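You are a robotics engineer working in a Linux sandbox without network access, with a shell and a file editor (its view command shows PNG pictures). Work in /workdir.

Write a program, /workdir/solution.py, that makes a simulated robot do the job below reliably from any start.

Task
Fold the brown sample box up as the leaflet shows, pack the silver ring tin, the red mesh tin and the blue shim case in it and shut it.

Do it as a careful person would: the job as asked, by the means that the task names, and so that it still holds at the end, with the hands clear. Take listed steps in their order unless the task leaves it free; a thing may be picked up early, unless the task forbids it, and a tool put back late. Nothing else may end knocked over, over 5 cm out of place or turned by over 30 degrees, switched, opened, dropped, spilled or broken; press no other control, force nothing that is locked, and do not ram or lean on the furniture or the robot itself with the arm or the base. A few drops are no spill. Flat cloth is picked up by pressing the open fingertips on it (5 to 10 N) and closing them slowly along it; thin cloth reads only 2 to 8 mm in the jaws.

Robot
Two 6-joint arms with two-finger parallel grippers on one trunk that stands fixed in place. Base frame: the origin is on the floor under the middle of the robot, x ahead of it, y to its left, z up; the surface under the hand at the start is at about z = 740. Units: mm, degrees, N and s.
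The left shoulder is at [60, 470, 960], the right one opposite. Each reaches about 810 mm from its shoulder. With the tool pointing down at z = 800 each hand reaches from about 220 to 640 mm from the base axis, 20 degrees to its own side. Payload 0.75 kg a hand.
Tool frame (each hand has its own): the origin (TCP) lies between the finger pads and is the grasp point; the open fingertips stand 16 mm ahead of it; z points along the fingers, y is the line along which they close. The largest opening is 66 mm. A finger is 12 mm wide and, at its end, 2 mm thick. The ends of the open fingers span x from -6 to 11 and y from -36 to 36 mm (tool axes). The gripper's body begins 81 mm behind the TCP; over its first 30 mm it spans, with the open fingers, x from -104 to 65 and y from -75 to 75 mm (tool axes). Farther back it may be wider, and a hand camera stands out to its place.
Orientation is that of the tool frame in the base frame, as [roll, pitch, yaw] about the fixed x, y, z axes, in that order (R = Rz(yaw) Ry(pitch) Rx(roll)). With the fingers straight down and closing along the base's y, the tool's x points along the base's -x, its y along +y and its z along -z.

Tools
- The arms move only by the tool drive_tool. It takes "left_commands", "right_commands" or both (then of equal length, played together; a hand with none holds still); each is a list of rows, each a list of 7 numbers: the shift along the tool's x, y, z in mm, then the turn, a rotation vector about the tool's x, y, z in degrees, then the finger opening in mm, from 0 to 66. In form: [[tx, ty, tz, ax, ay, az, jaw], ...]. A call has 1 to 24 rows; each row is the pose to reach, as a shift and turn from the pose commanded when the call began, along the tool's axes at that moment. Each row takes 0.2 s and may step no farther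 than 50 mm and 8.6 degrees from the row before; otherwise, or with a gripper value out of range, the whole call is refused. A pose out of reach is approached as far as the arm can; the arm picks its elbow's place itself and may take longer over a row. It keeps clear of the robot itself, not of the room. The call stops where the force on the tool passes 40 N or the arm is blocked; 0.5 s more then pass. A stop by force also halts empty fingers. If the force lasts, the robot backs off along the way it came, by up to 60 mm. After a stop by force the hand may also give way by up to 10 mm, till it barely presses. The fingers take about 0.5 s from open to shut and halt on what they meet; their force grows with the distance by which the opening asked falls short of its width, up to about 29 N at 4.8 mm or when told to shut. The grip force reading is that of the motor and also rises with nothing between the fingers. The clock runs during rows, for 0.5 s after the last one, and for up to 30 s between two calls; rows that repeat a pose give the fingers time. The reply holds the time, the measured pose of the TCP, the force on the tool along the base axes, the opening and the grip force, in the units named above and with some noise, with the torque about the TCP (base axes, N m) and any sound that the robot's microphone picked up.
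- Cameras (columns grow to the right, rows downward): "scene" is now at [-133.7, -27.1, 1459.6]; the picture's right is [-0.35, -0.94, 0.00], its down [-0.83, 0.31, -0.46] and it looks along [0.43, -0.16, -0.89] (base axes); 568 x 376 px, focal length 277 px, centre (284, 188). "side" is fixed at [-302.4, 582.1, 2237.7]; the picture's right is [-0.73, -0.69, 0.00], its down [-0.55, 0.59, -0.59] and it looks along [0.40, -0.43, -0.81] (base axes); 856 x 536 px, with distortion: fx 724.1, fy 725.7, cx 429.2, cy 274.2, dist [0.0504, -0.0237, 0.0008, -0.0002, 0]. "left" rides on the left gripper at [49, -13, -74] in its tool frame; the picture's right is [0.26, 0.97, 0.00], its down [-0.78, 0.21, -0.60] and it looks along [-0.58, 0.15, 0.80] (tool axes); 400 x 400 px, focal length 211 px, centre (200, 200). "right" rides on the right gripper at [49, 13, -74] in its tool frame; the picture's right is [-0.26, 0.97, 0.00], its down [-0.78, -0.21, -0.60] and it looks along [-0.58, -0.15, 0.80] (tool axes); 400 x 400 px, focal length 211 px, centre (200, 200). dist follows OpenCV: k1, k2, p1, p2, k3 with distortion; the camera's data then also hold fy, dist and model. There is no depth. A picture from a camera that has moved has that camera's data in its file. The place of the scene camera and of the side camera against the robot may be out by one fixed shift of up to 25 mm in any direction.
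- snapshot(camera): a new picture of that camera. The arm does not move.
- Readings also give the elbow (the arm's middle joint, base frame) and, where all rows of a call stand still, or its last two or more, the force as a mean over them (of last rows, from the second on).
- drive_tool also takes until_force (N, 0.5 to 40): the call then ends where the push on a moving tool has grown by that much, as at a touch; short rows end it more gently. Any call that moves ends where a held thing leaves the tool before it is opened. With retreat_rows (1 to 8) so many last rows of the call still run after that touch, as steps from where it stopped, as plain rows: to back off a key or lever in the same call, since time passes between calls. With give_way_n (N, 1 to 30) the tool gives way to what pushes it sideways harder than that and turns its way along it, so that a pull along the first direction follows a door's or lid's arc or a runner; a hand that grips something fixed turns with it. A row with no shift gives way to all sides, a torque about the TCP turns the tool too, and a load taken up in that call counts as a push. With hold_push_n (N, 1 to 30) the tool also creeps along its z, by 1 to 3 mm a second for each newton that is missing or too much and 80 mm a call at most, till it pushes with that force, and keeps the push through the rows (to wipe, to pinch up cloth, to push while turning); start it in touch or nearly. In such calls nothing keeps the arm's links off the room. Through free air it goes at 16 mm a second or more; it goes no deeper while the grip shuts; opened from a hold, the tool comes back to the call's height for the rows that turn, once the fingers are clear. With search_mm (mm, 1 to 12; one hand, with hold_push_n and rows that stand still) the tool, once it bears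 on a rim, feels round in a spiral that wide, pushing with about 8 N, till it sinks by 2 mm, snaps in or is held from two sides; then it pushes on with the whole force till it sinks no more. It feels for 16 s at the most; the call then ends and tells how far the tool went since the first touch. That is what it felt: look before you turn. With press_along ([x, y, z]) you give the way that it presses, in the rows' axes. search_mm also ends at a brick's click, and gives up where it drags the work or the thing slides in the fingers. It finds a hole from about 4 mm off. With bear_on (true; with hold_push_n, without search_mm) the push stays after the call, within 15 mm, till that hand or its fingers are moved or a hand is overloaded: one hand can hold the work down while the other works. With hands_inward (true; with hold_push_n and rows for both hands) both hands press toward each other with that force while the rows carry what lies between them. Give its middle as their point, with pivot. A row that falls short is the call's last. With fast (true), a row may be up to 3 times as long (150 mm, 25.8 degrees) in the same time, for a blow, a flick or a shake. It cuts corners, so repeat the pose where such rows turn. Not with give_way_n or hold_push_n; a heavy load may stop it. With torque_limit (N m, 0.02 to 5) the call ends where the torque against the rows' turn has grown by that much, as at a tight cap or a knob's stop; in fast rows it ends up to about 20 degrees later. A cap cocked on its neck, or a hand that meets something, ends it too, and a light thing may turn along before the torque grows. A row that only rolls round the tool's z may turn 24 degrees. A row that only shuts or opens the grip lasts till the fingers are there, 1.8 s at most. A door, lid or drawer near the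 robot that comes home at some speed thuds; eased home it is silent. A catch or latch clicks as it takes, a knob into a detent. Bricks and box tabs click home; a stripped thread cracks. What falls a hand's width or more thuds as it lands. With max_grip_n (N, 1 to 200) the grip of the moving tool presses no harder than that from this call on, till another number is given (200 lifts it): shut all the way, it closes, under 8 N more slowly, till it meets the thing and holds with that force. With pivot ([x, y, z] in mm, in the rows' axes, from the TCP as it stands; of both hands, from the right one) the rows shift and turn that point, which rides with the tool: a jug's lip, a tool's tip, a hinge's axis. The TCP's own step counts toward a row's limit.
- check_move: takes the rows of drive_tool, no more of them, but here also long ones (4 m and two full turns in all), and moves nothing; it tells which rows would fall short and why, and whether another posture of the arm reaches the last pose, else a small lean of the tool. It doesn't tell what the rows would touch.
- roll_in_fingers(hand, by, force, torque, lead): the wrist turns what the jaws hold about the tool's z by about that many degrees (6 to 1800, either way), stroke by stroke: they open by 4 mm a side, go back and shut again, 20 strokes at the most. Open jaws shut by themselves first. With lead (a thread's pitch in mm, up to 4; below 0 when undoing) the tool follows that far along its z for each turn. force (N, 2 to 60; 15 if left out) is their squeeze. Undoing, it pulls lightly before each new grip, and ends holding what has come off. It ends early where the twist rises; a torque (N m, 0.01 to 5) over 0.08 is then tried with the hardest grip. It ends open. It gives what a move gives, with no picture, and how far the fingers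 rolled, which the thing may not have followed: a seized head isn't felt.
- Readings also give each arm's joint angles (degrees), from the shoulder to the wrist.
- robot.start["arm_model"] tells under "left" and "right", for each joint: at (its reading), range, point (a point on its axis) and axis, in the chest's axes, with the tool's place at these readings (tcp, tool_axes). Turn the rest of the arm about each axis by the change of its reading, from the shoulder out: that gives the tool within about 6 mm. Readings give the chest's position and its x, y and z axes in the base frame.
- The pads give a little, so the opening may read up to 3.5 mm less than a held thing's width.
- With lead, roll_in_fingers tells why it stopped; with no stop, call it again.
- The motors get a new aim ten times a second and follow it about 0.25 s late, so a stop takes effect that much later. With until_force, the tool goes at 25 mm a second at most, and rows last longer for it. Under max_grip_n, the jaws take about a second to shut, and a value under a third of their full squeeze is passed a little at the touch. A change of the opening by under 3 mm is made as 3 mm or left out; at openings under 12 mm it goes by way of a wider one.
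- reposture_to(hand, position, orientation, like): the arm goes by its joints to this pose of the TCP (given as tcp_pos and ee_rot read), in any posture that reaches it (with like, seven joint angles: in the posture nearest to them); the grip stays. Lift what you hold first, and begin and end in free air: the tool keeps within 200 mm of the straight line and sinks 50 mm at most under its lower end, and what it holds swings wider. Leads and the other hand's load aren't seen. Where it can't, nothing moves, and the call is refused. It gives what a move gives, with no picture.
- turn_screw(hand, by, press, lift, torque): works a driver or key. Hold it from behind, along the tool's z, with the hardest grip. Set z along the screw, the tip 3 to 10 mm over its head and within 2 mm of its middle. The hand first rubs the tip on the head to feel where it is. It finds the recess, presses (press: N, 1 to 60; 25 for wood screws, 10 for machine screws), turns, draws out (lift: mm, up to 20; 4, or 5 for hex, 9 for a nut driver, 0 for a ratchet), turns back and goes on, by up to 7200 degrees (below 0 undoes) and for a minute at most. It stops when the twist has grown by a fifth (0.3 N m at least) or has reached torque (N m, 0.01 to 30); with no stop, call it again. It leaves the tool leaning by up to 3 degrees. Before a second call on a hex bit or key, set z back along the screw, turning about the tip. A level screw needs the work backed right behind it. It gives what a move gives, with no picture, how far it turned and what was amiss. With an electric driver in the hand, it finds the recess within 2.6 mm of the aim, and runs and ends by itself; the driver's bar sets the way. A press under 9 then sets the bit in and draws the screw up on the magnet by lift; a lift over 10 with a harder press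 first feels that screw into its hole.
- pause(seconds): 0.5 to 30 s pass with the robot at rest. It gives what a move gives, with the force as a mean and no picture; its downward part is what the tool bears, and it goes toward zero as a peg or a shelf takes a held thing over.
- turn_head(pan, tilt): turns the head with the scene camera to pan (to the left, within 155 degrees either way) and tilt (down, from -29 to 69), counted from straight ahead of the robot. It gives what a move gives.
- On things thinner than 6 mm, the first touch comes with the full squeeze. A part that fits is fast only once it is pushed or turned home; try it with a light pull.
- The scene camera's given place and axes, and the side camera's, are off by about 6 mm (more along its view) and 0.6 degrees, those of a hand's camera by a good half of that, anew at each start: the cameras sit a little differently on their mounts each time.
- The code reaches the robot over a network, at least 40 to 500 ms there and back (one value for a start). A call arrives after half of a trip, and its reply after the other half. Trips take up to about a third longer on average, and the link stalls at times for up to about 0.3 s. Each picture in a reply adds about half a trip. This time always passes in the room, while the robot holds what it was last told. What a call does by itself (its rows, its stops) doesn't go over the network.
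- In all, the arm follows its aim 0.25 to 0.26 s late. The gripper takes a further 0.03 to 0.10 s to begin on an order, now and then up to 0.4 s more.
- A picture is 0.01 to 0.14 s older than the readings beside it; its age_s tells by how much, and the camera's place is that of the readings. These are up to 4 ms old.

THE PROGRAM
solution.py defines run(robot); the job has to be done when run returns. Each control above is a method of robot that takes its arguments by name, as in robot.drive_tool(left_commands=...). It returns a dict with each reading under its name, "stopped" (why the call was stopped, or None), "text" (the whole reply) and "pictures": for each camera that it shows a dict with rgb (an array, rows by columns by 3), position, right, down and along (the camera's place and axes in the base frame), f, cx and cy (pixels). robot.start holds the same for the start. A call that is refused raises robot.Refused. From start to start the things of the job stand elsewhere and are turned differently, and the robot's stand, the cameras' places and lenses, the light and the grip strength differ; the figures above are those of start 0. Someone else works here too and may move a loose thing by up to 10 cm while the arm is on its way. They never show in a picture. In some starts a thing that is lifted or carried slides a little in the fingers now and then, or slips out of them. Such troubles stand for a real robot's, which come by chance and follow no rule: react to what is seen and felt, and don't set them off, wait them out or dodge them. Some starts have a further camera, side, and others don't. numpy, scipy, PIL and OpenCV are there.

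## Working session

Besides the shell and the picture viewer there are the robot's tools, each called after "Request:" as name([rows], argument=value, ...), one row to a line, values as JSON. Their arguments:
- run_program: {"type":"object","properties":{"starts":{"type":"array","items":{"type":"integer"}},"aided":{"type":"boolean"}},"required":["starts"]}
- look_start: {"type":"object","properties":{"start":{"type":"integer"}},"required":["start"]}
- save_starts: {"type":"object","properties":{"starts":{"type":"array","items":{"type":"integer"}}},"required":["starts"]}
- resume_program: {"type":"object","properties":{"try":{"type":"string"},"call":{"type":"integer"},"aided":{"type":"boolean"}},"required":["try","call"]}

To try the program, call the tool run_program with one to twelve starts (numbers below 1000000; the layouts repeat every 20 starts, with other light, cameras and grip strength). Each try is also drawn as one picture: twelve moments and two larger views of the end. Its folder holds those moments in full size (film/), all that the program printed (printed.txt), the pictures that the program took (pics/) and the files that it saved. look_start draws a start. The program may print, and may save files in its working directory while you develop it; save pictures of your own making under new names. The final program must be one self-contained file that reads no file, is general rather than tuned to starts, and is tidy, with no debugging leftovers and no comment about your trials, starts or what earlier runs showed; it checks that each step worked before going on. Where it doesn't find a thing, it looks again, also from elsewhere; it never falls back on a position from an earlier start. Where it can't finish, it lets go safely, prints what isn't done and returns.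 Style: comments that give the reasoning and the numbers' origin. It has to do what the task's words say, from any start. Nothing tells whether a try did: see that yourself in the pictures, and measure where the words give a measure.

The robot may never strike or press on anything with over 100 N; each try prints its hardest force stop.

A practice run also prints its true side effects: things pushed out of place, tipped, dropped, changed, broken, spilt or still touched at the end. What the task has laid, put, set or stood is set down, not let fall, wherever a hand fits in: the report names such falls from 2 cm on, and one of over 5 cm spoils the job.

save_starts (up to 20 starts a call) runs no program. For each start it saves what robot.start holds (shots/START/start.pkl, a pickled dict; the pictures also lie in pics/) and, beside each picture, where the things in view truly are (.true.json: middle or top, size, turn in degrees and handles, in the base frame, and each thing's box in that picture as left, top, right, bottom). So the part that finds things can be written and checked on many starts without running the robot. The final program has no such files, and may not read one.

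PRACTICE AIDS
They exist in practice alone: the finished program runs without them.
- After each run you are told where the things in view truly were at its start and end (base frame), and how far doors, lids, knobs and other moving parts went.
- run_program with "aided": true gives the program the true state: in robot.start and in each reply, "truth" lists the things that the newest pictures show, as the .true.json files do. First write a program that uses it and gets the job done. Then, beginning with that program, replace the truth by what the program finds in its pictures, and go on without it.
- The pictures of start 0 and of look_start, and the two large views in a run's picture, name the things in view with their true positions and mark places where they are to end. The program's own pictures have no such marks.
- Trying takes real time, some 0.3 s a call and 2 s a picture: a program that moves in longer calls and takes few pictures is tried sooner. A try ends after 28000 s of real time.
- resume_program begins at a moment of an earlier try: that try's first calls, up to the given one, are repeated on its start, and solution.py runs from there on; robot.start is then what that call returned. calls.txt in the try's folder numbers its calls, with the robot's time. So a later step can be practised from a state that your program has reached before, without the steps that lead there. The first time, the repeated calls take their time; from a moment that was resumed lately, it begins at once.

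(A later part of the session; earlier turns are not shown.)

```bash
cd /workdir && cat src/50_items.py src/60_job.py src/62_items.py
```

```text
# ---------------------------------------------------------------- the things to pack

THICK = 18.0        # all three are this high
SEEN = 0.25         # a true match scores 0.75 or more from near by, a false one under 0.15


class Item:
    """A thing to pack, known by the coloured band on its top. `band` holds that band's
    inner and outer radius, or for the oblong case its inner and outer half sizes."""

    def __init__(self, name, colour, width, length, band):
        self.name, self.colour, self.width, self.length, self.band = name, colour, width, length, band
        self.round = width == length
        self.white_rim = self.round and band[1] < width / 2 - 3
        self.place = None           # x, y and the heading across its width
        self.floor = TABLE

    def centre(self):
        return vec(*self.place[:2], self.floor + THICK / 2)

    def points(self, place=None):
        """Points over its top and foot."""
        x, y, yaw = self.place if place is None else place
        a, b = (g.ravel() for g in np.meshgrid(np.linspace(-1, 1, 9), np.linspace(-1, 1, 9)))
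        if self.round:
            shrink = np.maximum(abs(a), abs(b)) / np.maximum(np.hypot(a, b), 1e-9)
            a, b = a * shrink, b * shrink
        flat = np.stack([a * self.width / 2, b * self.length / 2, 0 * a], 1) @ turn(Z, yaw).T
        return np.vstack([flat + vec(x, y, self.floor + h) for h in (0, THICK / 2, THICK)])

    def pattern(self, pitch, yaw):
        """Kernel that gives the band's mean less that of the white top beside it."""
        steps = np.arange(-int(38 / pitch), int(38 / pitch) + 1) * pitch
        x, y = steps[:, None], steps[None, :]
        a, b = abs(x * cos(yaw) + y * sin(yaw)), abs(y * cos(yaw) - x * sin(yaw))

        def within(size):
            beyond = np.hypot(a, b) - size if self.round else np.maximum(a - size[0], b - size[1])
            return np.clip(0.5 - beyond / pitch, 0, 1)
        band = within(self.band[1]) - within(self.band[0])
        white = within(self.band[0]) - within(np.subtract(self.band[0], 6))
        if self.white_rim:
            white = white + within(self.width / 2 - 1) - within(self.band[1])
        return np.float32(band / band.sum() - white / white.sum())

    def match(self, picture, tint, centre, half, pitch, yaws, floor):
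        """Pattern match over a window of the plane of the item's top: the map of the
        best score, of the heading that gave it, and the map's x and y."""
        plan, x, y = picture.plan(tint, centre, np.add(half, 38), pitch, floor + THICK)
        yaws = np.zeros(1) if self.round else yaws
        scores = np.array([cv2.matchTemplate(np.float32(np.nan_to_num(plan)), self.pattern(pitch, yaw), cv2.TM_CCORR)
                           for yaw in yaws])
        margin = int(38 / pitch)
        return scores.max(0), yaws[scores.argmax(0)], x[margin:-margin], y[margin:-margin]

    def all_round(self, picture, tint, place, floor):
        """Contrast of the band that two thirds of its way round reach (the ring tin's
        band has a gap); this tells one blue thing from the other."""
        ways = np.array([level(a) for a in range(0, 360, 10)])

        def round_at(size):
            reach = size if self.round else 1 / (np.abs(ways[:, :2]) / size).max(1, keepdims=True)
            points = (ways * reach) @ turn(Z, place[2]).T + vec(*place[:2], floor + THICK)
            return np.nan_to_num(sample(tint, picture.camera.project(points)))
        beside = round_at(np.subtract(self.band[0], 3.5))
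        if self.white_rim:
            beside = np.maximum(beside, round_at(self.band[1] + 3.5))
        return np.percentile(round_at(np.mean(self.band, 0)) - beside, 35)

    def search(self, picture, centre, half, floor=TABLE):
        """The item's place within a window, and how well it matches there."""
        red, green, blue = np.moveaxis(picture.rgb, 2, 0)
        # Taking off a share of green-against-blue keeps the brown card from counting as red.
        tint = blue - red if self.colour == "blue" else red - green - 0.7 * np.abs(green - blue)
        tint = tint / (3 * picture.light + 30)
        neutral = np.median(tint[picture.light >= np.percentile(picture.light, 85)])
        tint = np.clip((tint - neutral) / 0.2, 0, 1)
        coarse, yaws, x, y = self.match(picture, tint, centre, half, 1.5, np.arange(-90, 90, 7.5), floor)
        found = []
        for _ in range(4):
            i, j = np.unravel_index(coarse.argmax(), coarse.shape)
            fine, fine_yaws, fine_x, fine_y = self.match(picture, tint, (x[i], y[j]), (3, 3), 0.5,
                                                         yaws[i, j] + np.arange(-6, 6.1, 1), floor)
            k = np.unravel_index(fine.argmax(), fine.shape)
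            place = vec(fine_x[k[0]], fine_y[k[1]], fine_yaws[k])
            found.append((place, self.all_round(picture, tint, place, floor)))
            coarse[np.hypot(x[:, None] - x[i], y[None, :] - y[j]) < 15] = -1
        return max(found, key=lambda f: f[1])


# ---------------------------------------------------------------- the job

CRUISE = TABLE + 130        # TCP height that clears the box's walls and the items
FOLDING_PLACE = vec(395, -56, 0)
FRONT_PLACE = vec(443, -42, 16)
FLAP_PLACE = vec(315, -180, 50)
LID_PLACE = vec(300, -10, 10)
SETTING_TIME = 9
FOLD_JAW = 40.0
EDGE_PUSH = 14.0


class Job:
    def __init__(self, robot):
        self.rig = Rig(robot)
        self.left, self.right = self.rig.arms
        self.box = None
        self.ring = Item("silver ring tin", "blue", 54, 54, (15, 20))
        self.mesh = Item("red mesh tin", "red", 46, 46, (20, 23))
        self.case = Item("blue shim case", "blue", 40, 60, ((15.5, 25), (19.5, 29.5)))
        self.items = self.ring, self.mesh, self.case

    # ---- getting about

    def other(self, arm):
        return self.left if arm is self.right else self.right

    @staticmethod
    def home(arm):
        """Beside the work, out of the other hand's and the head camera's way."""
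        return Pose(vec(290, 250, 930), tool(-45)) if arm.side > 0 else Pose(vec(265, -340, 930), tool(30))

    def travel(self, arm, pose, height=CRUISE, step=25.0):
        """Up, across and down to a pose. If the way across cuts the leaflet's corner or
        comes near the other hand, its middle is pushed aside."""
        rig, other = self.rig, self.other(arm)
        path = rig.line(arm, [arm.aim.at_height(height)], 25) if arm.aim.p[2] < height else []
        start, over = path[-1] if path else arm.aim, pose.at_height(max(height, pose.p[2]))
        busy = cKDTree(other.bulk(other.aim))

        def margin(poses):
            return min(min(room_margin(arm, p), busy.query(arm.bulk(p), distance_upper_bound=60)[0].min() - 20,
                           10 + arm.spare(p)) for p in poses)
        ways = [arm.swing(start, over)]
        enough, middle = min(margin([start, over]) - 2, 8), ways[0][len(ways[0]) // 2]
        for aside in (-60 * X, 50 * Y * arm.side, vec(330, -170, middle.p[2]) - middle.p, vec(-60, 90 * arm.side, 30)):
            if margin(ways[-1]) < enough:
                ways.append(arm.swing(start, middle.but(aside)) + arm.swing(middle.but(aside), over))
        across = max(ways, key=margin) if len(ways) > 1 else ways[0]
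        rig.play({arm: path + rig.line(arm, across, 40, start) + arm.between(over, pose, step) + [pose]})

    def go_home(self, arm):
        if np.linalg.norm(arm.aim.p - self.home(arm).p) > 1:
            self.travel(arm, self.home(arm))

    def choose(self, arm, options, make_path, work=None):
        """The first option whose path is comfortably in reach and keeps the hand's body off the
        bench, the things, the room and the other hand (where it is, or at the poses of its
        coming `work`); failing that, the best one."""
        other, things = self.other(arm), cKDTree(self.obstacles())
        busy = cKDTree(np.vstack([other.bulk(pose) for pose in work or [other.aim]]))

        def margins(pose):
            body = pose.p + BODY @ pose.axes.T
            return (body[:, 2].min() - TABLE - 12, things.query(body)[0].min() - 8,
                    busy.query(arm.bulk(pose), distance_upper_bound=60)[0].min() - 20, room_margin(arm, pose) + 3)
        best = (0, None, None)
        for option in options:
            path = make_path(*option)
            if not path:
                continue
            whole = path + [pose.at_height(max(CRUISE, pose.p[2])) for pose in (path[0], path[-1])]
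            rolls = np.array([arm.reading_for(pose)[5] for pose in whole])
            margin = min(3 * (min(map(arm.spare, whole)) - 1), (170 - np.abs(rolls).max()) / 2.5)
            debug(option, margin, path, margins)
            if margin > best[0] and np.ptp(rolls) < 240:
                margin = min(margin, np.min([margins(pose) for pose in path[::-3] + path[:1]]))
                best = max(best, (margin, option, path), key=lambda b: b[0])
                if margin > 12:
                    break
        if best[0] < 12: note("choose", sys._getframe(1).f_code.co_name, best[0], [o for o in best[1] or [] if np.ndim(o) == 0])
        if best[2] is None:
            raise Trouble(f"the {arm.name} hand has no room to work")
        return best[1:]

    @staticmethod
    def viewpoint(arm, target, axes, distance):
        """Pose from which the target shows in the half of the picture that the fingers leave free."""
        camera = arm.camera(Pose(np.zeros(3), axes))
        return Pose(target - camera.position - distance * unit(camera.axes @ vec(0, -0.4, 1)), axes)

    # ---- finding the blank and calibrating on it

    def get_ready(self):
        for arm in self.rig.arms:
            self.rig.pin(arm, arm.aim.but(10 * Z))
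            self.travel(arm, self.home(arm))
        self.rig.take(self.rig.robot.turn_head(pan=-8, tilt=56))

    def spot_blank(self):
        place, match = search_blank(self.rig.overview(), Box(350, -120, 0), 220, np.arange(-75, 76, 3))
        if match < 0.5:
            raise Trouble("the flat box is not to be seen")
        return place

    def calibration_views(self, arm):
        """Varied views of the blank, the first from high up, that the arm can take."""
        s, middle = arm.side, self.box.point(45, 0)
        toward = heading(arm.shoulder - middle)
        views = []
        for yaw, lean, u, distance in ((90, 10, 45, 310), (60, 30, 100, 230), (10, 25, 20, 230), (120, 20, 0, 220),
                                       (35, 0, -20, 250), (90, 35, -40, 180), (80, 15, 130, 200), (-15, 10, 0, 210)):
            for more in (0, 8, 16, 24):
                pose = self.viewpoint(arm, self.box.point(u, 30 * s), tool(-s * yaw, lean + more, toward), distance)
                if arm.spare(pose) > 4 and clear_of_room(arm, pose, 25):
                    views.append(pose)
                    break
        return views

    def calibrate(self):
        rig = self.rig
        first = self.spot_blank()
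        self.box, views = Box(*first), []
        for arm in (self.right, self.left):
            poses = self.calibration_views(arm)
            self.travel(arm, poses[0])
            shots = [(rig.picture(arm), arm.opening)]
            rig.move(arm, *[poses[0].but(jaw=34)] * 3)
            arm.mount = fit_mount(arm, shots + [(rig.picture(arm), arm.opening)])
            for pose in poses:
                self.travel(arm, pose, height=0)
                picture = rig.picture(arm)
                place, reaches = self.box.place, (12, 7, 4, 3)
                if sum(view[0] is arm for view in views) < 2:
                    place, _ = search_blank(picture, self.box, 75, self.box.yaw + np.arange(-15, 16, 3))
                    reaches = (20,) + reaches
                camera, covariance, agreeing = fit_camera(picture, picture.camera, self.box.but(place), reaches)
                if agreeing > 60:
                    views.append((arm, arm.read, place, camera, covariance))
                    self.box.place, misfit = fit_offsets(rig.arms, views, first)
                note("view", arm.name, agreeing, camera.position - picture.camera.position, self.box.place)
            self.go_home(arm)
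            note(arm.name, arm.offset, arm.mount, misfit)

    # ---- finding, lifting and setting down the items

    def nearer_arm(self, point):
        return self.left if point[1] > -60 else self.right

    def good_view(self, arm, target, distance):
        """A pose, as upright as the reach allows, that shows the target."""
        toward = heading(arm.shoulder - target)
        return self.choose(arm, product((0, 40, 80), (0, 10, 20, 30, 40), (80, 55, 30)), lambda more, lean, yaw: [
            self.viewpoint(arm, target, tool(-arm.side * yaw, lean, toward), distance + more)])[1][0]

    def look_from(self, arm, target, distance):
        self.travel(arm, self.good_view(arm, target, distance))
        return self.rig.picture(arm)

    def survey(self, wanted):
        """Look over the bench from one place after another until the wanted items are found."""
        missing = set(wanted)
        for item in wanted:
            item.place = None
        stops = [(self.left, 350, 80), (self.right, 300, -340), (self.left, 500, 60), (self.left, 270, 130),
                 (self.left, 330, -40), (self.right, 400, -230), (self.right, 240, -440), (self.right, 290, -150)]
        if missing == {self.mesh}:
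            stops.sort(key=lambda stop: stop[0] is self.left)
        for arm, x, y in stops:
            picture = self.look_from(arm, vec(x, y, TABLE), 260)
            for item in list(missing):
                place, score = item.search(picture, (420, -150), (260, 400))
                note("survey", item.name, place, score)
                if score > SEEN:
                    item.place, item.floor = place, TABLE
                    missing.remove(item)
            self.go_home(arm)
            if not missing:
                return
        raise Trouble("not found: " + ", ".join(item.name for item in missing))

    def obstacles(self, but=None):
        return np.vstack([vec(0, 0, 0)[None], self.box.points(raised=True)]
                         + [item.points() for item in self.items if item is not but and item.place is not None])

    @staticmethod
    def grasp_pose(item, place, floor, yaw, lean, jaw):
        """The fingers straddle the item with their lowest corners 4 mm over its foot."""
        axes = tool(yaw, lean, yaw)
        pose = tip_at(vec(*place[:2], floor + 4 + 5 * abs(sin(lean))), axes, jaw)
        return pose.but(level(yaw) * -5 * sin(lean))

    def grasps(self, arm, item, place, floor, lean, jaw):
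        """(cost, yaw) of the ways to hold the item there that are in reach and keep clear."""
        obstacles, ways = cKDTree(self.obstacles(but=item)), []
        for yaw in range(-180, 180, 15) if item.round else (place[2] - 90, place[2] + 90):
            pose = self.grasp_pose(item, place, floor, yaw, lean, jaw)
            spare = min(arm.spare(pose), arm.spare(pose.but(55 * Z)))
            if spare > 2 and clear_of_room(arm, pose, 10):
                room = obstacles.query(hand_points(pose))[0].min()
                if room > 3:
                    roll = arm.reading_for(pose)[5]
                    ways.append((3 * max(0, 14 - room) + max(0, 12 - spare) + abs(roll) / 15, yaw, roll))
        return ways

    def plan_carry(self, arm, item, goal, floor):
        """Lean, yaw for taking and yaw for setting down; None if there is no way."""
        plans = [(abs(lean) / 2 + take[0] + put[0], lean, take[1], put[1])
                 for lean in range(-40, 21, 10)
                 for takes, puts in [(self.grasps(arm, item, item.place, item.floor, lean, min(item.width + 16, OPEN)),
                                      self.grasps(arm, item, goal, floor, lean, item.width + 7))]
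                 for take in takes for put in puts if abs(take[2] - put[2]) < 120]
        return min(plans)[1:] if plans else None

    def take(self, arm, item, goal, floor):
        """Grip the item; gives the lean and the yaw with which to set it down, or None if
        it was not where it had been seen."""
        rig = self.rig
        for _ in range(4):
            plan = self.plan_carry(arm, item, goal, floor)
            if plan is None:
                self.draw_near(arm, item)
            else:
                lean, yaw, put_yaw = plan
                pose = self.grasp_pose(item, item.place, item.floor, yaw, lean, OPEN)
                self.travel(arm, pose.but(48 * Z))
            # The last look comes from just above, as someone may have moved it meanwhile.
            place, score = item.search(rig.picture(arm), item.place[:2], (45, 45), item.floor)
            note("hover", item.name, plan, place - item.place, score)
            if score < SEEN:
                return None
            still = np.hypot(*(place - item.place)[:2]) < 12 and abs(wrap(place[2] - item.place[2], 180)) < 10
            if plan and still:
                yaw, item.place = yaw + wrap(place[2] - item.place[2], 180), place
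                break
            item.place = place
        else:
            return None
        pose = self.grasp_pose(item, item.place, item.floor, yaw, lean, min(item.width + 16, OPEN))
        rig.move(arm, pose.but(22 * Z), pose.but(20 * Z), step=10)
        rig.settle(arm, 1.2)
        rig.move(arm, pose, pose, step=6)
        show(arm, "at grasp")
        if arm.true_pose().p[2] > pose.p[2] + 6:
            return None
        rig.move(arm, *[pose.but(jaw=0)] * 2, max_grip_n=20)
        show(arm, "gripped")
        return (lean, put_yaw) if abs(arm.opening - item.width) < 5 else None

    def holds(self, arm, item):
        return abs(arm.opening - item.width) < 6

    def carry(self, arm, item, goal, floor, lean, yaw):
        """Carry the gripped item as low as the way allows and set it down."""
        rig, start = self.rig, arm.aim
        end = self.grasp_pose(item, goal, floor, yaw, lean, 0)
        obstacles = cKDTree(self.obstacles(but=item))
        load = (item.points() - start.p) @ start.axes
        for lift in (12, 28, 56, 75):
            height = start.p[2] - item.floor + TABLE + lift
            way = arm.between(start.at_height(height), end.at_height(height), 20)
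            if all(obstacles.query(np.vstack([hand_points(p.but(jaw=item.width)), p.p + load @ p.axes.T]))[0].min() > 7
                   for p in way):
                break
        rig.move(arm, start.at_height(height), step=10)
        rig.play({arm: way + way[-1:]})
        rig.settle(arm, 1.0)
        show(arm, "over goal", lift)
        rig.move(arm, end.but(4 * Z), end.but(force=-2 * Z), step=6)
        show(arm, "down")
        item.place, item.floor = vec(*goal), floor
        loose = end.but(jaw=item.width + 7)
        rig.move(arm, end.but(force=-1 * Z), end, loose, loose, loose, step=6)
        rig.move(arm, loose.but(18 * Z), loose.but(55 * Z), step=8)

    def shift_item(self, item, goal, floor, tolerance):
        """Bring an item to a place, and see that it is there."""
        rig = self.rig
        for _ in range(6):
            arm = self.nearer_arm(item.place)
            try:
                grip = self.take(arm, item, goal, floor)
                if grip:
                    self.carry(arm, item, goal, floor, *grip)
            except Stopped as stop:
                note("stopped", stop)
            self.travel(arm, arm.aim.but(jaw=OPEN).at_height(max(arm.aim.p[2], TABLE + 85)), height=TABLE + 85)
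            place, score = item.search(rig.picture(arm), item.place[:2], (60, 60), item.floor)
            note("after", item.name, place - goal, score)
            if score > SEEN:
                item.place = place
                if np.hypot(*(place - goal)[:2]) < tolerance:
                    return
            else:
                self.go_home(arm)
                self.survey([item])
        raise Trouble(f"the {item.name} could not be set in its place")

    def draw_near(self, arm, item):
        """Slide an item that is out of reach toward the shoulder, under a fingertip."""
        toward = heading(arm.shoulder - item.centre())
        top = vec(*item.place[:2], item.floor + THICK)
        self.press(arm, self.pressing_pose(arm, [[top]], (20, 30, 40, 48)), 5)
        self.rig.move(arm, arm.aim.but(70 * level(toward), force=2.5 * level(toward) - 5 * Z), step=8)
        self.lift_off(arm)
        item.place[:2] += 70 * level(toward)[:2]
        self.travel(arm, self.good_view(arm, item.centre(), 170))

    def clear_bench(self, station):
        """Set aside the items that lie where the box or the hands round it have to go."""
        for item, spots in ((self.ring, ((255, 150), (345, 155))), (self.case, ((345, 150), (255, 150))),
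                            (self.mesh, ((290, -370), (270, -440)))):
            swept = np.vstack([self.box.but(self.box.place + (station - self.box.place) * f).points()
                               for f in np.linspace(0.2, 1, 5)])
            x, y = item.place[:2]
            if gap(swept, item.points()) > 25 and (x < 285 or y < -270):
                continue
            others = self.obstacles(but=item)
            free = [spot for spot in spots if gap(others, item.points(vec(*spot, 0))) > 16]
            if not free:
                raise Trouble(f"there is no room to set the {item.name} aside")
            self.shift_item(item, vec(*free[0], 0), TABLE, 15)
        for arm in self.rig.arms:
            self.go_home(arm)
```

```bash
cd /workdir && cat src/64_hold.py src/66_fold.py
```

```text
    # ---- holding the box down, sliding it and looking at it

    def pressing_pose(self, arm, ways, leans, work=None):
        """A pose that stands the shut fingers on the first point of one of these ways and can
        follow it. The hand leans to its own side, which gives reach and room for the other."""
        things = cKDTree(self.obstacles())

        def along(way, lean, aside, yaw):
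            toward = heading(arm.shoulder - way[0]) - aside * arm.side
            axes = tool(toward + yaw * arm.side, lean, toward)
            path = [tip_at(point + 2 * sin(lean) * Z, axes, 0) for point in way]
            fingers = finger_points(path[0])
            if things.query(fingers[fingers[:, 2] > way[0][2] + 9])[0].min() > 5:
                return path + [path[-1].but(60 * Z)]
        return self.choose(arm, product(ways, leans, (0, 25, 50), (-90, -135, 180, 135, 90, 20)), along, work)[1][0]

    def press(self, arm, pose, newtons, brace=NO_FORCE, above=10):
        self.travel(arm, pose.but(above * Z))
        self.rig.move(arm, pose, pose.but(force=-0.7 * newtons * Z), pose.but(force=brace - newtons * Z), step=4)

    def lift_off(self, *arms):
        self.rig.play({arm: self.rig.line(arm, [arm.aim.but(force=NO_FORCE), arm.aim.but(6 * Z, force=NO_FORCE)], 3)
                       + self.rig.line(arm, [arm.aim.but(60 * Z, force=NO_FORCE)], 20, arm.aim.but(6 * Z, force=NO_FORCE))
                       for arm in arms})

    def hold(self, arm, spots, newtons, brace=NO_FORCE, work=None):
        """Pin the box to the bench at one of these spots. The bench's friction takes only about
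        a third of that force, so the hand braces against half of the push that is to come."""
        self.go_home(self.other(arm))
        ways = [[self.box.point(*spot, CARD)] for spot in spots]
        self.press(arm, self.pressing_pose(arm, ways, (25, 32, 40), work), newtons, brace)

    def locate(self, picture):
        """Update the box's place from a picture; a wider search follows if it was moved."""
        box, share, count = fit_place(picture, self.box)
        if share < 0.6 or count < 30:
            place, _ = search_blank(picture, self.box, 130, self.box.yaw + np.arange(-45, 46, 3))
            box, share, count = max((box, share, count), fit_place(picture, self.box.but(place)), key=lambda f: f[2])
        note("locate", box.place - self.box.place, box.place, share, count, ang())
        if share < 0.5 or count < 30:
            return False
        self.box = self.box.but(box.place)
        return True

    def find_box(self, arm, u=30.0, v=0.0, distance=250):
        for du, more in ((0, 0), (50, 50), (-60, 30)):
            if self.locate(self.look_from(arm, self.box.point(u + du, v), distance + more)):
                return
        raise Trouble("the box is not to be seen")

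    def slide(self, goal, left_spots, right_spots):
        """Slide the box under two fingertips, which grip the card better than the bench does."""
        for attempt in range(5):
            way = goal - self.box.place
            if np.hypot(*way[:2]) < 8 + 2 * attempt and abs(way[2]) < 3 + attempt:
                return
            for arm in self.rig.arms:
                self.go_home(arm)
            stages = [self.box.but(place) for place in np.linspace(self.box.place, goal, 4)]
            left, right = ([[box.point(*spot, CARD) for box in stages] for spot in spots]
                           for spots in (left_spots, right_spots))
            right = self.pressing_pose(self.right, right, (25, 35))
            poses = self.pressing_pose(self.left, left, (25, 35), [right]), right
            for arm, pose in zip(self.rig.arms, poses):
                self.press(arm, pose, 5)
            shifts = [[self.box.but(self.box.place + way * f).point(*self.box.local(pose.tip())) - pose.tip()
                       for f in np.linspace(0, 1, 20)] for pose in poses]
            # The lead of 3.5 N is about what the friction of the bench and the joints takes.
            self.rig.play({arm: [pose.but(d, force=3.5 * min(k / 3, 1) * unit(shift[-1]) - 5 * Z)
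                                 for k, d in enumerate(shift)]
                           for arm, pose, shift in zip(self.rig.arms, poses, shifts)})
            show(self.left, "slid"), show(self.right, "slid")
            self.lift_off(*self.rig.arms)
            self.box = self.box.but(goal)
            self.go_home(self.left)
            self.find_box(self.right)
        raise Trouble("the box could not be slid into reach")

    def to_first_station(self):
        self.slide(FOLDING_PLACE, ((-45, 70), (-20, 112), (30, 70), (45, 112)),
                   ((150, -55), (130, -70), (90, -110), (30, -112), (-40, -112)))


    def to_front_station(self):
        self.slide(FRONT_PLACE, ((35, 40), (15, 40)), ((-135, -50), (-95, -50)))
    # ---- folding

    def across_hinge(self, name, finger, lean, sideways=0.0):
        """Tool axes for work on a panel with a level hinge, `finger` being the outer, lower
        one. `lean` tips the hand outward, `sideways` along the hinge. Gives axes and finger."""
        outward = self.box.yaw + heading(PANELS[name].way)
        return turn(level(outward), sideways) @ tool(outward - 90 * finger, lean, outward), finger

    def kink(self, arm, name, along, axes, finger, stages):
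        """Start a fold on flat card. No fingertip fits under it, so one is stood on the
        bench, pushed against the cut edge and swung up: friction takes the edge along.
        A stage holds the angles to which the creases bend and the lifting force that takes."""
        rig, flat = self.rig, self.box.but(**dict.fromkeys(stages[0][0], 0.0))
        outward, width = flat.way(name), 40.3 if name == "inner" else PANELS[name].width

        def at(box, shift, force=NO_FORCE):
            return tip_at(box.on(name, width, along) + shift, axes, FOLD_JAW, finger, force)
        beside = at(flat, 5 * outward + (2 * abs(axes[2, 1]) + 5 * abs(axes[2, 0]) - CARD / 2) * Z)
        self.travel(arm, beside.but(9 * Z), height=min(TABLE + 100, arm.aim.p[2]))
        rig.settle(arm)
        rig.move(arm, beside.but(-2 * Z), step=3)
        show(arm, "bench")
        # The touch shows at what height the readings put the bench.
        level_error = (arm.true_pose().tip(finger)[2] - TABLE - CARD / 2) * Z
        path = [at(flat, level_error, -f * EDGE_PUSH * outward - down * Z) for f, down in
                zip((0.1, 0.2, 0.3, 0.4, 0.5, 0.6, 0.7, 0.85, 1, 1, 1, 1), (4, 5, 5, 5, 5, 5, 5, 5, 5, 5, 3, 1))]
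        box, lift = flat, 0.0
        for (angles, next_lift), shares in zip(stages, (np.linspace(0.1, 1, 17) ** 1.6, np.linspace(0.15, 1, 7))):
            for f in shares:
                bent = box.but(**{crease: box.angles[crease] * (1 - f) + f * angle for crease, angle in angles.items()})
                up = lift + (next_lift - lift) * min(4 * f, 1)
                path.append(at(bent, level_error, up * bent.normal(name) - EDGE_PUSH * bent.way(name)))
            box, lift = bent, next_lift
        rig.play({arm: path})
        show(arm, "kinked")
        rig.pause(3)
        clear = path[-1].but(force=NO_FORCE)
        rig.move(arm, clear, beside.but(10 * outward).at_height(clear.p[2]), step=6)
        show(arm, "let go")

    def start_fold(self, arm, name, along, axes, finger, stages):
        """Kink a panel until a finger can surely get under its edge."""
        for _ in range(5):
            if self.box.on(name, PANELS[name].width)[2] > TABLE + 13:
                return
            self.kink(arm, name, along, axes, finger, stages)
            self.gauge(self.rig.picture(arm), list(stages[0][0]))
        raise Trouble(f"the {name} did not come up")

    def behind(self, box, name, along, axes, finger, newtons=0.0):
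        """Pose in which the outer finger bears on a panel of `box`, `overlap` short of its
        edge: with its face on the edge at first, later with its tip on the card."""
        outward, way = turn(Z, box.yaw) @ PANELS[name].way, box.way(name)
        overlap = 14 if name == "inner" else 12
        slope = 85 - np.degrees(np.arcsin(-axes[:, 2] @ outward))
        if wrap(heading([way @ outward, way[2]]) - 120) + 120 < slope:
            way = cos(slope) * outward + sin(slope) * Z
        point = box.on(name, PANELS[name].width, along, -CARD / 2) - overlap * way
        point[2] = max(point[2], TABLE + 3 + 5 * abs(axes[2, 0]))
        return tip_at(point, axes, FOLD_JAW, finger, newtons * box.normal(name))

    def fold_over(self, arm, name, along, hand, stages, seconds=SETTING_TIME, pin=None):
        """Take a started fold through stages of (crease angles, force on the panel, the hand's
        lean), and hold it at the last while the creases set. They spring back by two fifths.
        `pin` is what holds the box down, if that has to wait until the finger is in place."""
        rig, box, (_, newtons, lean) = self.rig, self.box, stages[0]
        path = [self.behind(box, name, along, *hand(lean))]
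        for angles, next_newtons, next_lean in stages[1:]:
            steps = box.folding(angles)
            path += [self.behind(between, name, along, *hand(lean + (next_lean - lean) * k / len(steps)),
                                 newtons + (next_newtons - newtons) * min(k / 4, 1)) for k, between in enumerate(steps, 1)]
            box, newtons, lean = steps[-1], next_newtons, next_lean
        outward = turn(Z, box.yaw) @ PANELS[name].way
        if pin:
            finger = hand(lean)[1]
            wide = tip_at(path[0].tip(finger), path[0].axes, OPEN, finger)
            edge = self.box.but(base=0, **{name: 0}).on(name, PANELS[name].width, along)
            self.travel(arm, wide.but(((edge - wide.tip(finger)) @ outward + 10) * outward), step=10)
            rig.move(arm, wide, wide, step=8)
            rig.settle(arm)
            show(arm, "under")
            pin()
            show(arm, "pinned")
            path[:0] = [tip_at(wide.tip(finger), wide.axes, jaw, finger) for jaw in (60, 55, 50, 45)]
        else:
            self.travel(arm, path[0].but(14 * outward), height=path[0].p[2] + 30, step=8)
        rig.move(arm, *path, path[-1], step=8)
        show(arm, "folded")
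        rig.pause(seconds)
        show(arm, "held")
        folded = {crease: max(0.45 * box.angles[crease], self.box.angles[crease] - 5) for crease in stages[-1][0]}
        back = [self.behind(between, name, along, *hand(lean)) for between in box.folding(folded, 10)]
        rig.move(arm, *back, back[-1].but(10 * outward + 30 * Z), step=12)
        show(arm, "released")

    def gauge(self, picture, names):
        true = truth_angles()
        self.box = self.box.but(**{name: true[name] for name in names})

    def measure(self, arm, names, u, v, distance=190):
        """Look at the box and update its place and the angles of these panels."""
        picture = self.look_from(arm, self.box.point(u, v, 20), distance)
        self.gauge(picture, names)
        self.locate(picture)

    def raise_side(self, arm):
        name, s = f"{arm.name} side", arm.side
        axes, finger = self.across_hinge(name, s, 45)
        self.measure(arm, [name], 0, 110 * s)
        self.start_fold(arm, name, -15, axes, finger, [({name: 45}, 5.5)])
        self.fold_over(arm, name, -15, partial(self.across_hinge, name, s), [({}, 0, 45), ({name: 143}, 9, 45)])
        self.measure(arm, [name, f"{arm.name} front ear", f"{arm.name} back ear"], 0, 90 * s)

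    def straighten_side(self, arm):
        """Folding the ears pushes the side out, which lifts them; a nudge stands it up again."""
        name = f"{arm.name} side"
        self.fold_over(arm, name, -15, partial(self.across_hinge, name, arm.side), [({}, 0, 35), ({name: 95}, 3.5, 35)], 2)

    def against_ear(self, arm, name, angle, face, lean, newtons=0.0):
        """Shut fingers against the outside of an ear at this angle. Pushed high up, the ear
        would tip the side wall in and dig into the base; so the hand leans out, the tip
        touches low and far from the hinge, and it slides a little inward and up as it goes."""
        box, done = self.box.but(**{name: angle}), np.clip((angle - 50) / 80, 0, 1)
        normal = unit(box.normal(name) * (1, 1, 0))
        contact = box.on(name, PANELS[name].width - 12 - 7 * done, 0, -CARD / 2)
        contact[2] = TABLE + 14 + 9 * done
        tilt = lean * level(heading(arm.shoulder - contact))
        tilt = tilt - normal * max(20 + tilt @ normal, 0) * (1 - done)
        axes = tool(heading(normal) + face, np.linalg.norm(tilt), heading(tilt))
        pose = tip_at(contact, axes, 0, force=newtons * normal)
        points = finger_points(pose)
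        return pose.but(-((points[points[:, 2] < TABLE + 42] - contact) @ normal).max() * normal)

    def fold_ear(self, arm, name, angle):
        rig, start = self.rig, self.box.angles[name]
        angles = np.linspace(start - 22, angle, 2 + int((angle - start + 22) / 6))
        (lean, face), path = self.choose(arm, product((0, 8, 16, 24, 32), (0, 180)), lambda lean, face: [
            self.against_ear(arm, name, a, face, lean, 2.5 * np.clip((a - start) / 40, 0, 1)) for a in angles])
        self.travel(arm, path[0], height=TABLE + 85, step=12)
        rig.move(arm, *path, path[-1])
        show(arm, "ear folded", lean, face, angle)
        rig.pause(SETTING_TIME)
        show(arm, "ear held")
        back = [self.against_ear(arm, name, a, face, lean) for a in np.arange(angle, 0.5 * angle, -6)]
        rig.move(arm, *back, back[-1].but(45 * Z), step=12)
        show(arm, "ear released")

    def let_go(self, holder):
        self.go_home(self.other(holder))
        self.lift_off(holder)
        self.go_home(holder)

    def sides(self):
        for arm in (self.right, self.left):
            holder = self.other(arm)
            self.hold(holder, [(-15, -25 * arm.side)], 24, 6 * level(self.box.yaw + 90 * arm.side))
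            self.raise_side(arm)
            self.let_go(holder)

    def ears(self):
        for end, u in (("front", -66), ("back", 66)):
            for arm in (self.left, self.right):
                holder, name = self.other(arm), f"{arm.name} {end} ear"
                self.hold(holder, [(-1.4 * u, -35 * arm.side)], 10)
                self.measure(arm, [name, f"{arm.name} side"], u, 80 * arm.side)
                self.fold_ear(arm, name, 138)
                if end == "back":
                    self.straighten_side(arm)
                self.measure(arm, [name, f"{arm.name} side"], u, 80 * arm.side)
                self.let_go(holder)

    def at_front(self, u, height, lean, jaw, finger=-1, push=(0, 0), aside=1.0):
        """The right hand across the front wall, off to its own side to leave the left one room.
        Finger -1 is the outer one; `push` is inward and upward."""
        axes, _ = self.across_hinge("front", -1, lean, -11 * aside)
        return tip_at(self.box.point(u, -15 - 27 * aside, height), axes, jaw, finger,
                      push[0] * level(self.box.yaw) + push[1] * Z)

    def hold_for_front(self):
        work = [self.at_front(*pose) for pose in ((-112, 5, -25, 0), (-100, 35, -25, 0),
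                                                  (-72, 30, 20, 66), (-72, 15, 0, 20), (-72, 70, 0, 20))]
        self.hold(self.left, [(22, 36), (28, 36)], 24, -5 * level(self.box.yaw), work)

    def steps(self, arm, tag, *poses, step=5, **options):
        path = self.rig.line(arm, poses, step)
        for k in range(0, len(path), 3):
            self.rig.play({arm: path[k:k + 3]}, **options)
            show(arm, tag, k)

    def crease_roll(self):
        rig, arm, strip = self.rig, self.right, ["front", "top", "inner"]
        self.measure(arm, strip, -110, -40)
        self.start_fold(arm, "inner", -15, *self.across_hinge("front", -1, 17),
                        [({"front": 10, "top": 17, "inner": 13}, 3), ({"front": 0, "top": 48, "inner": 13}, 5)])
        save("kinked")
        self.fork()

    def fork(self):
        rig, arm, strip = self.rig, self.right, ["front", "top", "inner"]
        self.travel(arm, self.at_front(-163, 4, 22, 50, aside=0), height=TABLE + 50, step=8)
        self.steps(arm, "fork", self.at_front(-149, 4, 22, 46, push=(3, 0), aside=0),
                   self.at_front(-132, 5, 15, 30, push=(8, 0), aside=0.4), self.at_front(-121, 5, 0, 16, push=(3, -4)))
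        rig.move(arm, *[self.at_front(-113, 5, 0, 0, 0, (0, -2))] * 3, max_grip_n=15)
        show(arm, "pinched", rig.reply["right_grip_force"])
        self.steps(arm, "lean", self.at_front(-112, 6, -25, 0, 0, (0, -2)))
        rig.pause(SETTING_TIME)
        show(arm, "held")
        self.steps(arm, "lift", self.at_front(-109, 21, -25, 0, 0, (2, 5)), self.at_front(-97, 37, -25, 0, 0, (4, 4)))
        rig.pause(3)
        rig.move(arm, *[self.at_front(-105, 28, -10, 0, 0)] * 2, *[self.at_front(-105, 28, -10, 30, 0)] * 2,
                 self.at_front(-103, 85, -5, 30, 0), step=10)
        show(arm, "released")
        self.measure(arm, strip, -90, -40)

    def raise_front(self):
        """Push the front wall upright with the outer finger; the open inner one clears the roll."""
        rig, arm = self.rig, self.right

        def behind_front(box, newtons):
            angle = max(box.angles["front"], 55)
            u, _, height = box.local(box.on("front", 43, 0, -CARD / 2)) - 11 * vec(-cos(angle), 0, sin(angle))
            return self.at_front(u, max(height, 5), 20, OPEN, -1, (newtons * sin(angle), newtons * cos(angle)))
        boxes = [self.box] + self.box.folding({"front": 85})
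        path = [behind_front(box, min(3 * k, 4.5)) for k, box in enumerate(boxes)]
        overhang = max(0, (path[0].tip(-1) - self.box.on("inner", 43)) @ level(self.box.yaw))
        self.travel(arm, path[0].but(-(overhang + 15) * level(self.box.yaw)), height=TABLE + 110, step=10)
        rig.move(arm, *path, path[-1], step=8)
        show(arm, "up")
        rig.pause(SETTING_TIME)
        show(arm, "up")
        back = [behind_front(box, 0) for box in boxes[-1].folding({"front": 45}, 10)]
        rig.move(arm, *back, back[-1].but(-10 * level(self.box.yaw)), back[-1].but(70 * Z), step=12)
        self.measure(arm, ["front", "top", "inner"], -90, -40)

    def caliper(self, box, gap, newtons):
        """The inner fingertip pushing on the inner wall, the outer one `gap` behind the front wall,
        whose crease takes 0.2 N m."""
        rolled = box.angles["top"] + box.angles["inner"]
        outer = box.local(box.on("front", np.interp(rolled, (100, 180), (31, 14)), 0, -CARD / 2))
        inner = box.local(box.on("inner", 32, 0, -CARD / 2))
        lean = min(heading((inner - outer)[::2]), 27)
        outermost = min(outer[0], box.local(box.on("top", 0, 0, -CARD / 2))[0])
        push = newtons * box.normal("inner") @ turn(Z, box.yaw)
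        if gap <= 0:
            push[0] = min(push[0] + (200 - push[0] * inner[2] + push[2] * (inner[0] + 69)) / outer[2], 4)
        return self.at_front(inner[0], inner[2], lean, (inner[0] - outermost) / cos(lean) + gap, 1, push[::2])

    def lock_front(self):
        rig, arm, box = self.rig, self.right, self.box
        self.travel(arm, self.caliper(box, 12, 0).but(-12 * box.normal("inner")), height=TABLE + 110, step=10)
        for (front, top, inner), gap, newtons in (((70, 78, 10), 8, 3.5), ((90, 67, 8), 0, 2.5), ((90, 88, 14), 0, 6),
                                                  ((90, 94, 42), 0, 8)):
            steps = box.folding({"front": front, "top": top, "inner": inner})
            rig.move(arm, *[self.caliper(between, gap, newtons) for between in steps], step=8, max_grip_n=200)
            show(arm, "roll")
            box = steps[-1]
            if inner < 12:
                rig.home_in(arm)
        for _ in range(3):
            if self.click_home():
                return
        raise Trouble("the tabs did not click home")

    def click_home(self):
        """The tabs scrape over the base, which takes a pinch at the very foot of the wall. Pushed
        down while the pinch eases, they catch in their slots; a press on the top drives them home."""
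        rig, arm, heard = self.rig, self.right, self.rig.clicks
        low = self.at_front(-58.5, 7, 0, 26, 0, (0, -7))
        rig.move(arm, low.at_height(arm.aim.p[2]).but(force=arm.aim.force), low, low, low, step=4)
        show(arm, "low")
        pinch = self.at_front(-65.5, 7, 0, 0, 0, (0, -5))
        rig.move(arm, *[pinch] * 6, *[pinch.but(force=-28 * Z)] * 2, step=2, max_grip_n=200)
        show(arm, "pinched", rig.reply["right_grip_force"])
        rig.move(arm, *[pinch.but(force=-14 * Z)] * 5, max_grip_n=12)
        show(arm, "eased", rig.reply["right_grip_force"])
        free = pinch.but(jaw=24)
        rig.move(arm, *[free] * 3, free.but(52 * Z, force=NO_FORCE), step=10)
        show(arm, "free")
        top = self.at_front(-63.5, 47, 0, 0, 0)
        rig.move(arm, *[top.but(10 * Z)] * 3, top, *[top.but(force=-30 * Z)] * 3, top, top.but(12 * Z), step=4)
        show(arm, "pressed")
        return rig.clicks > heard
```

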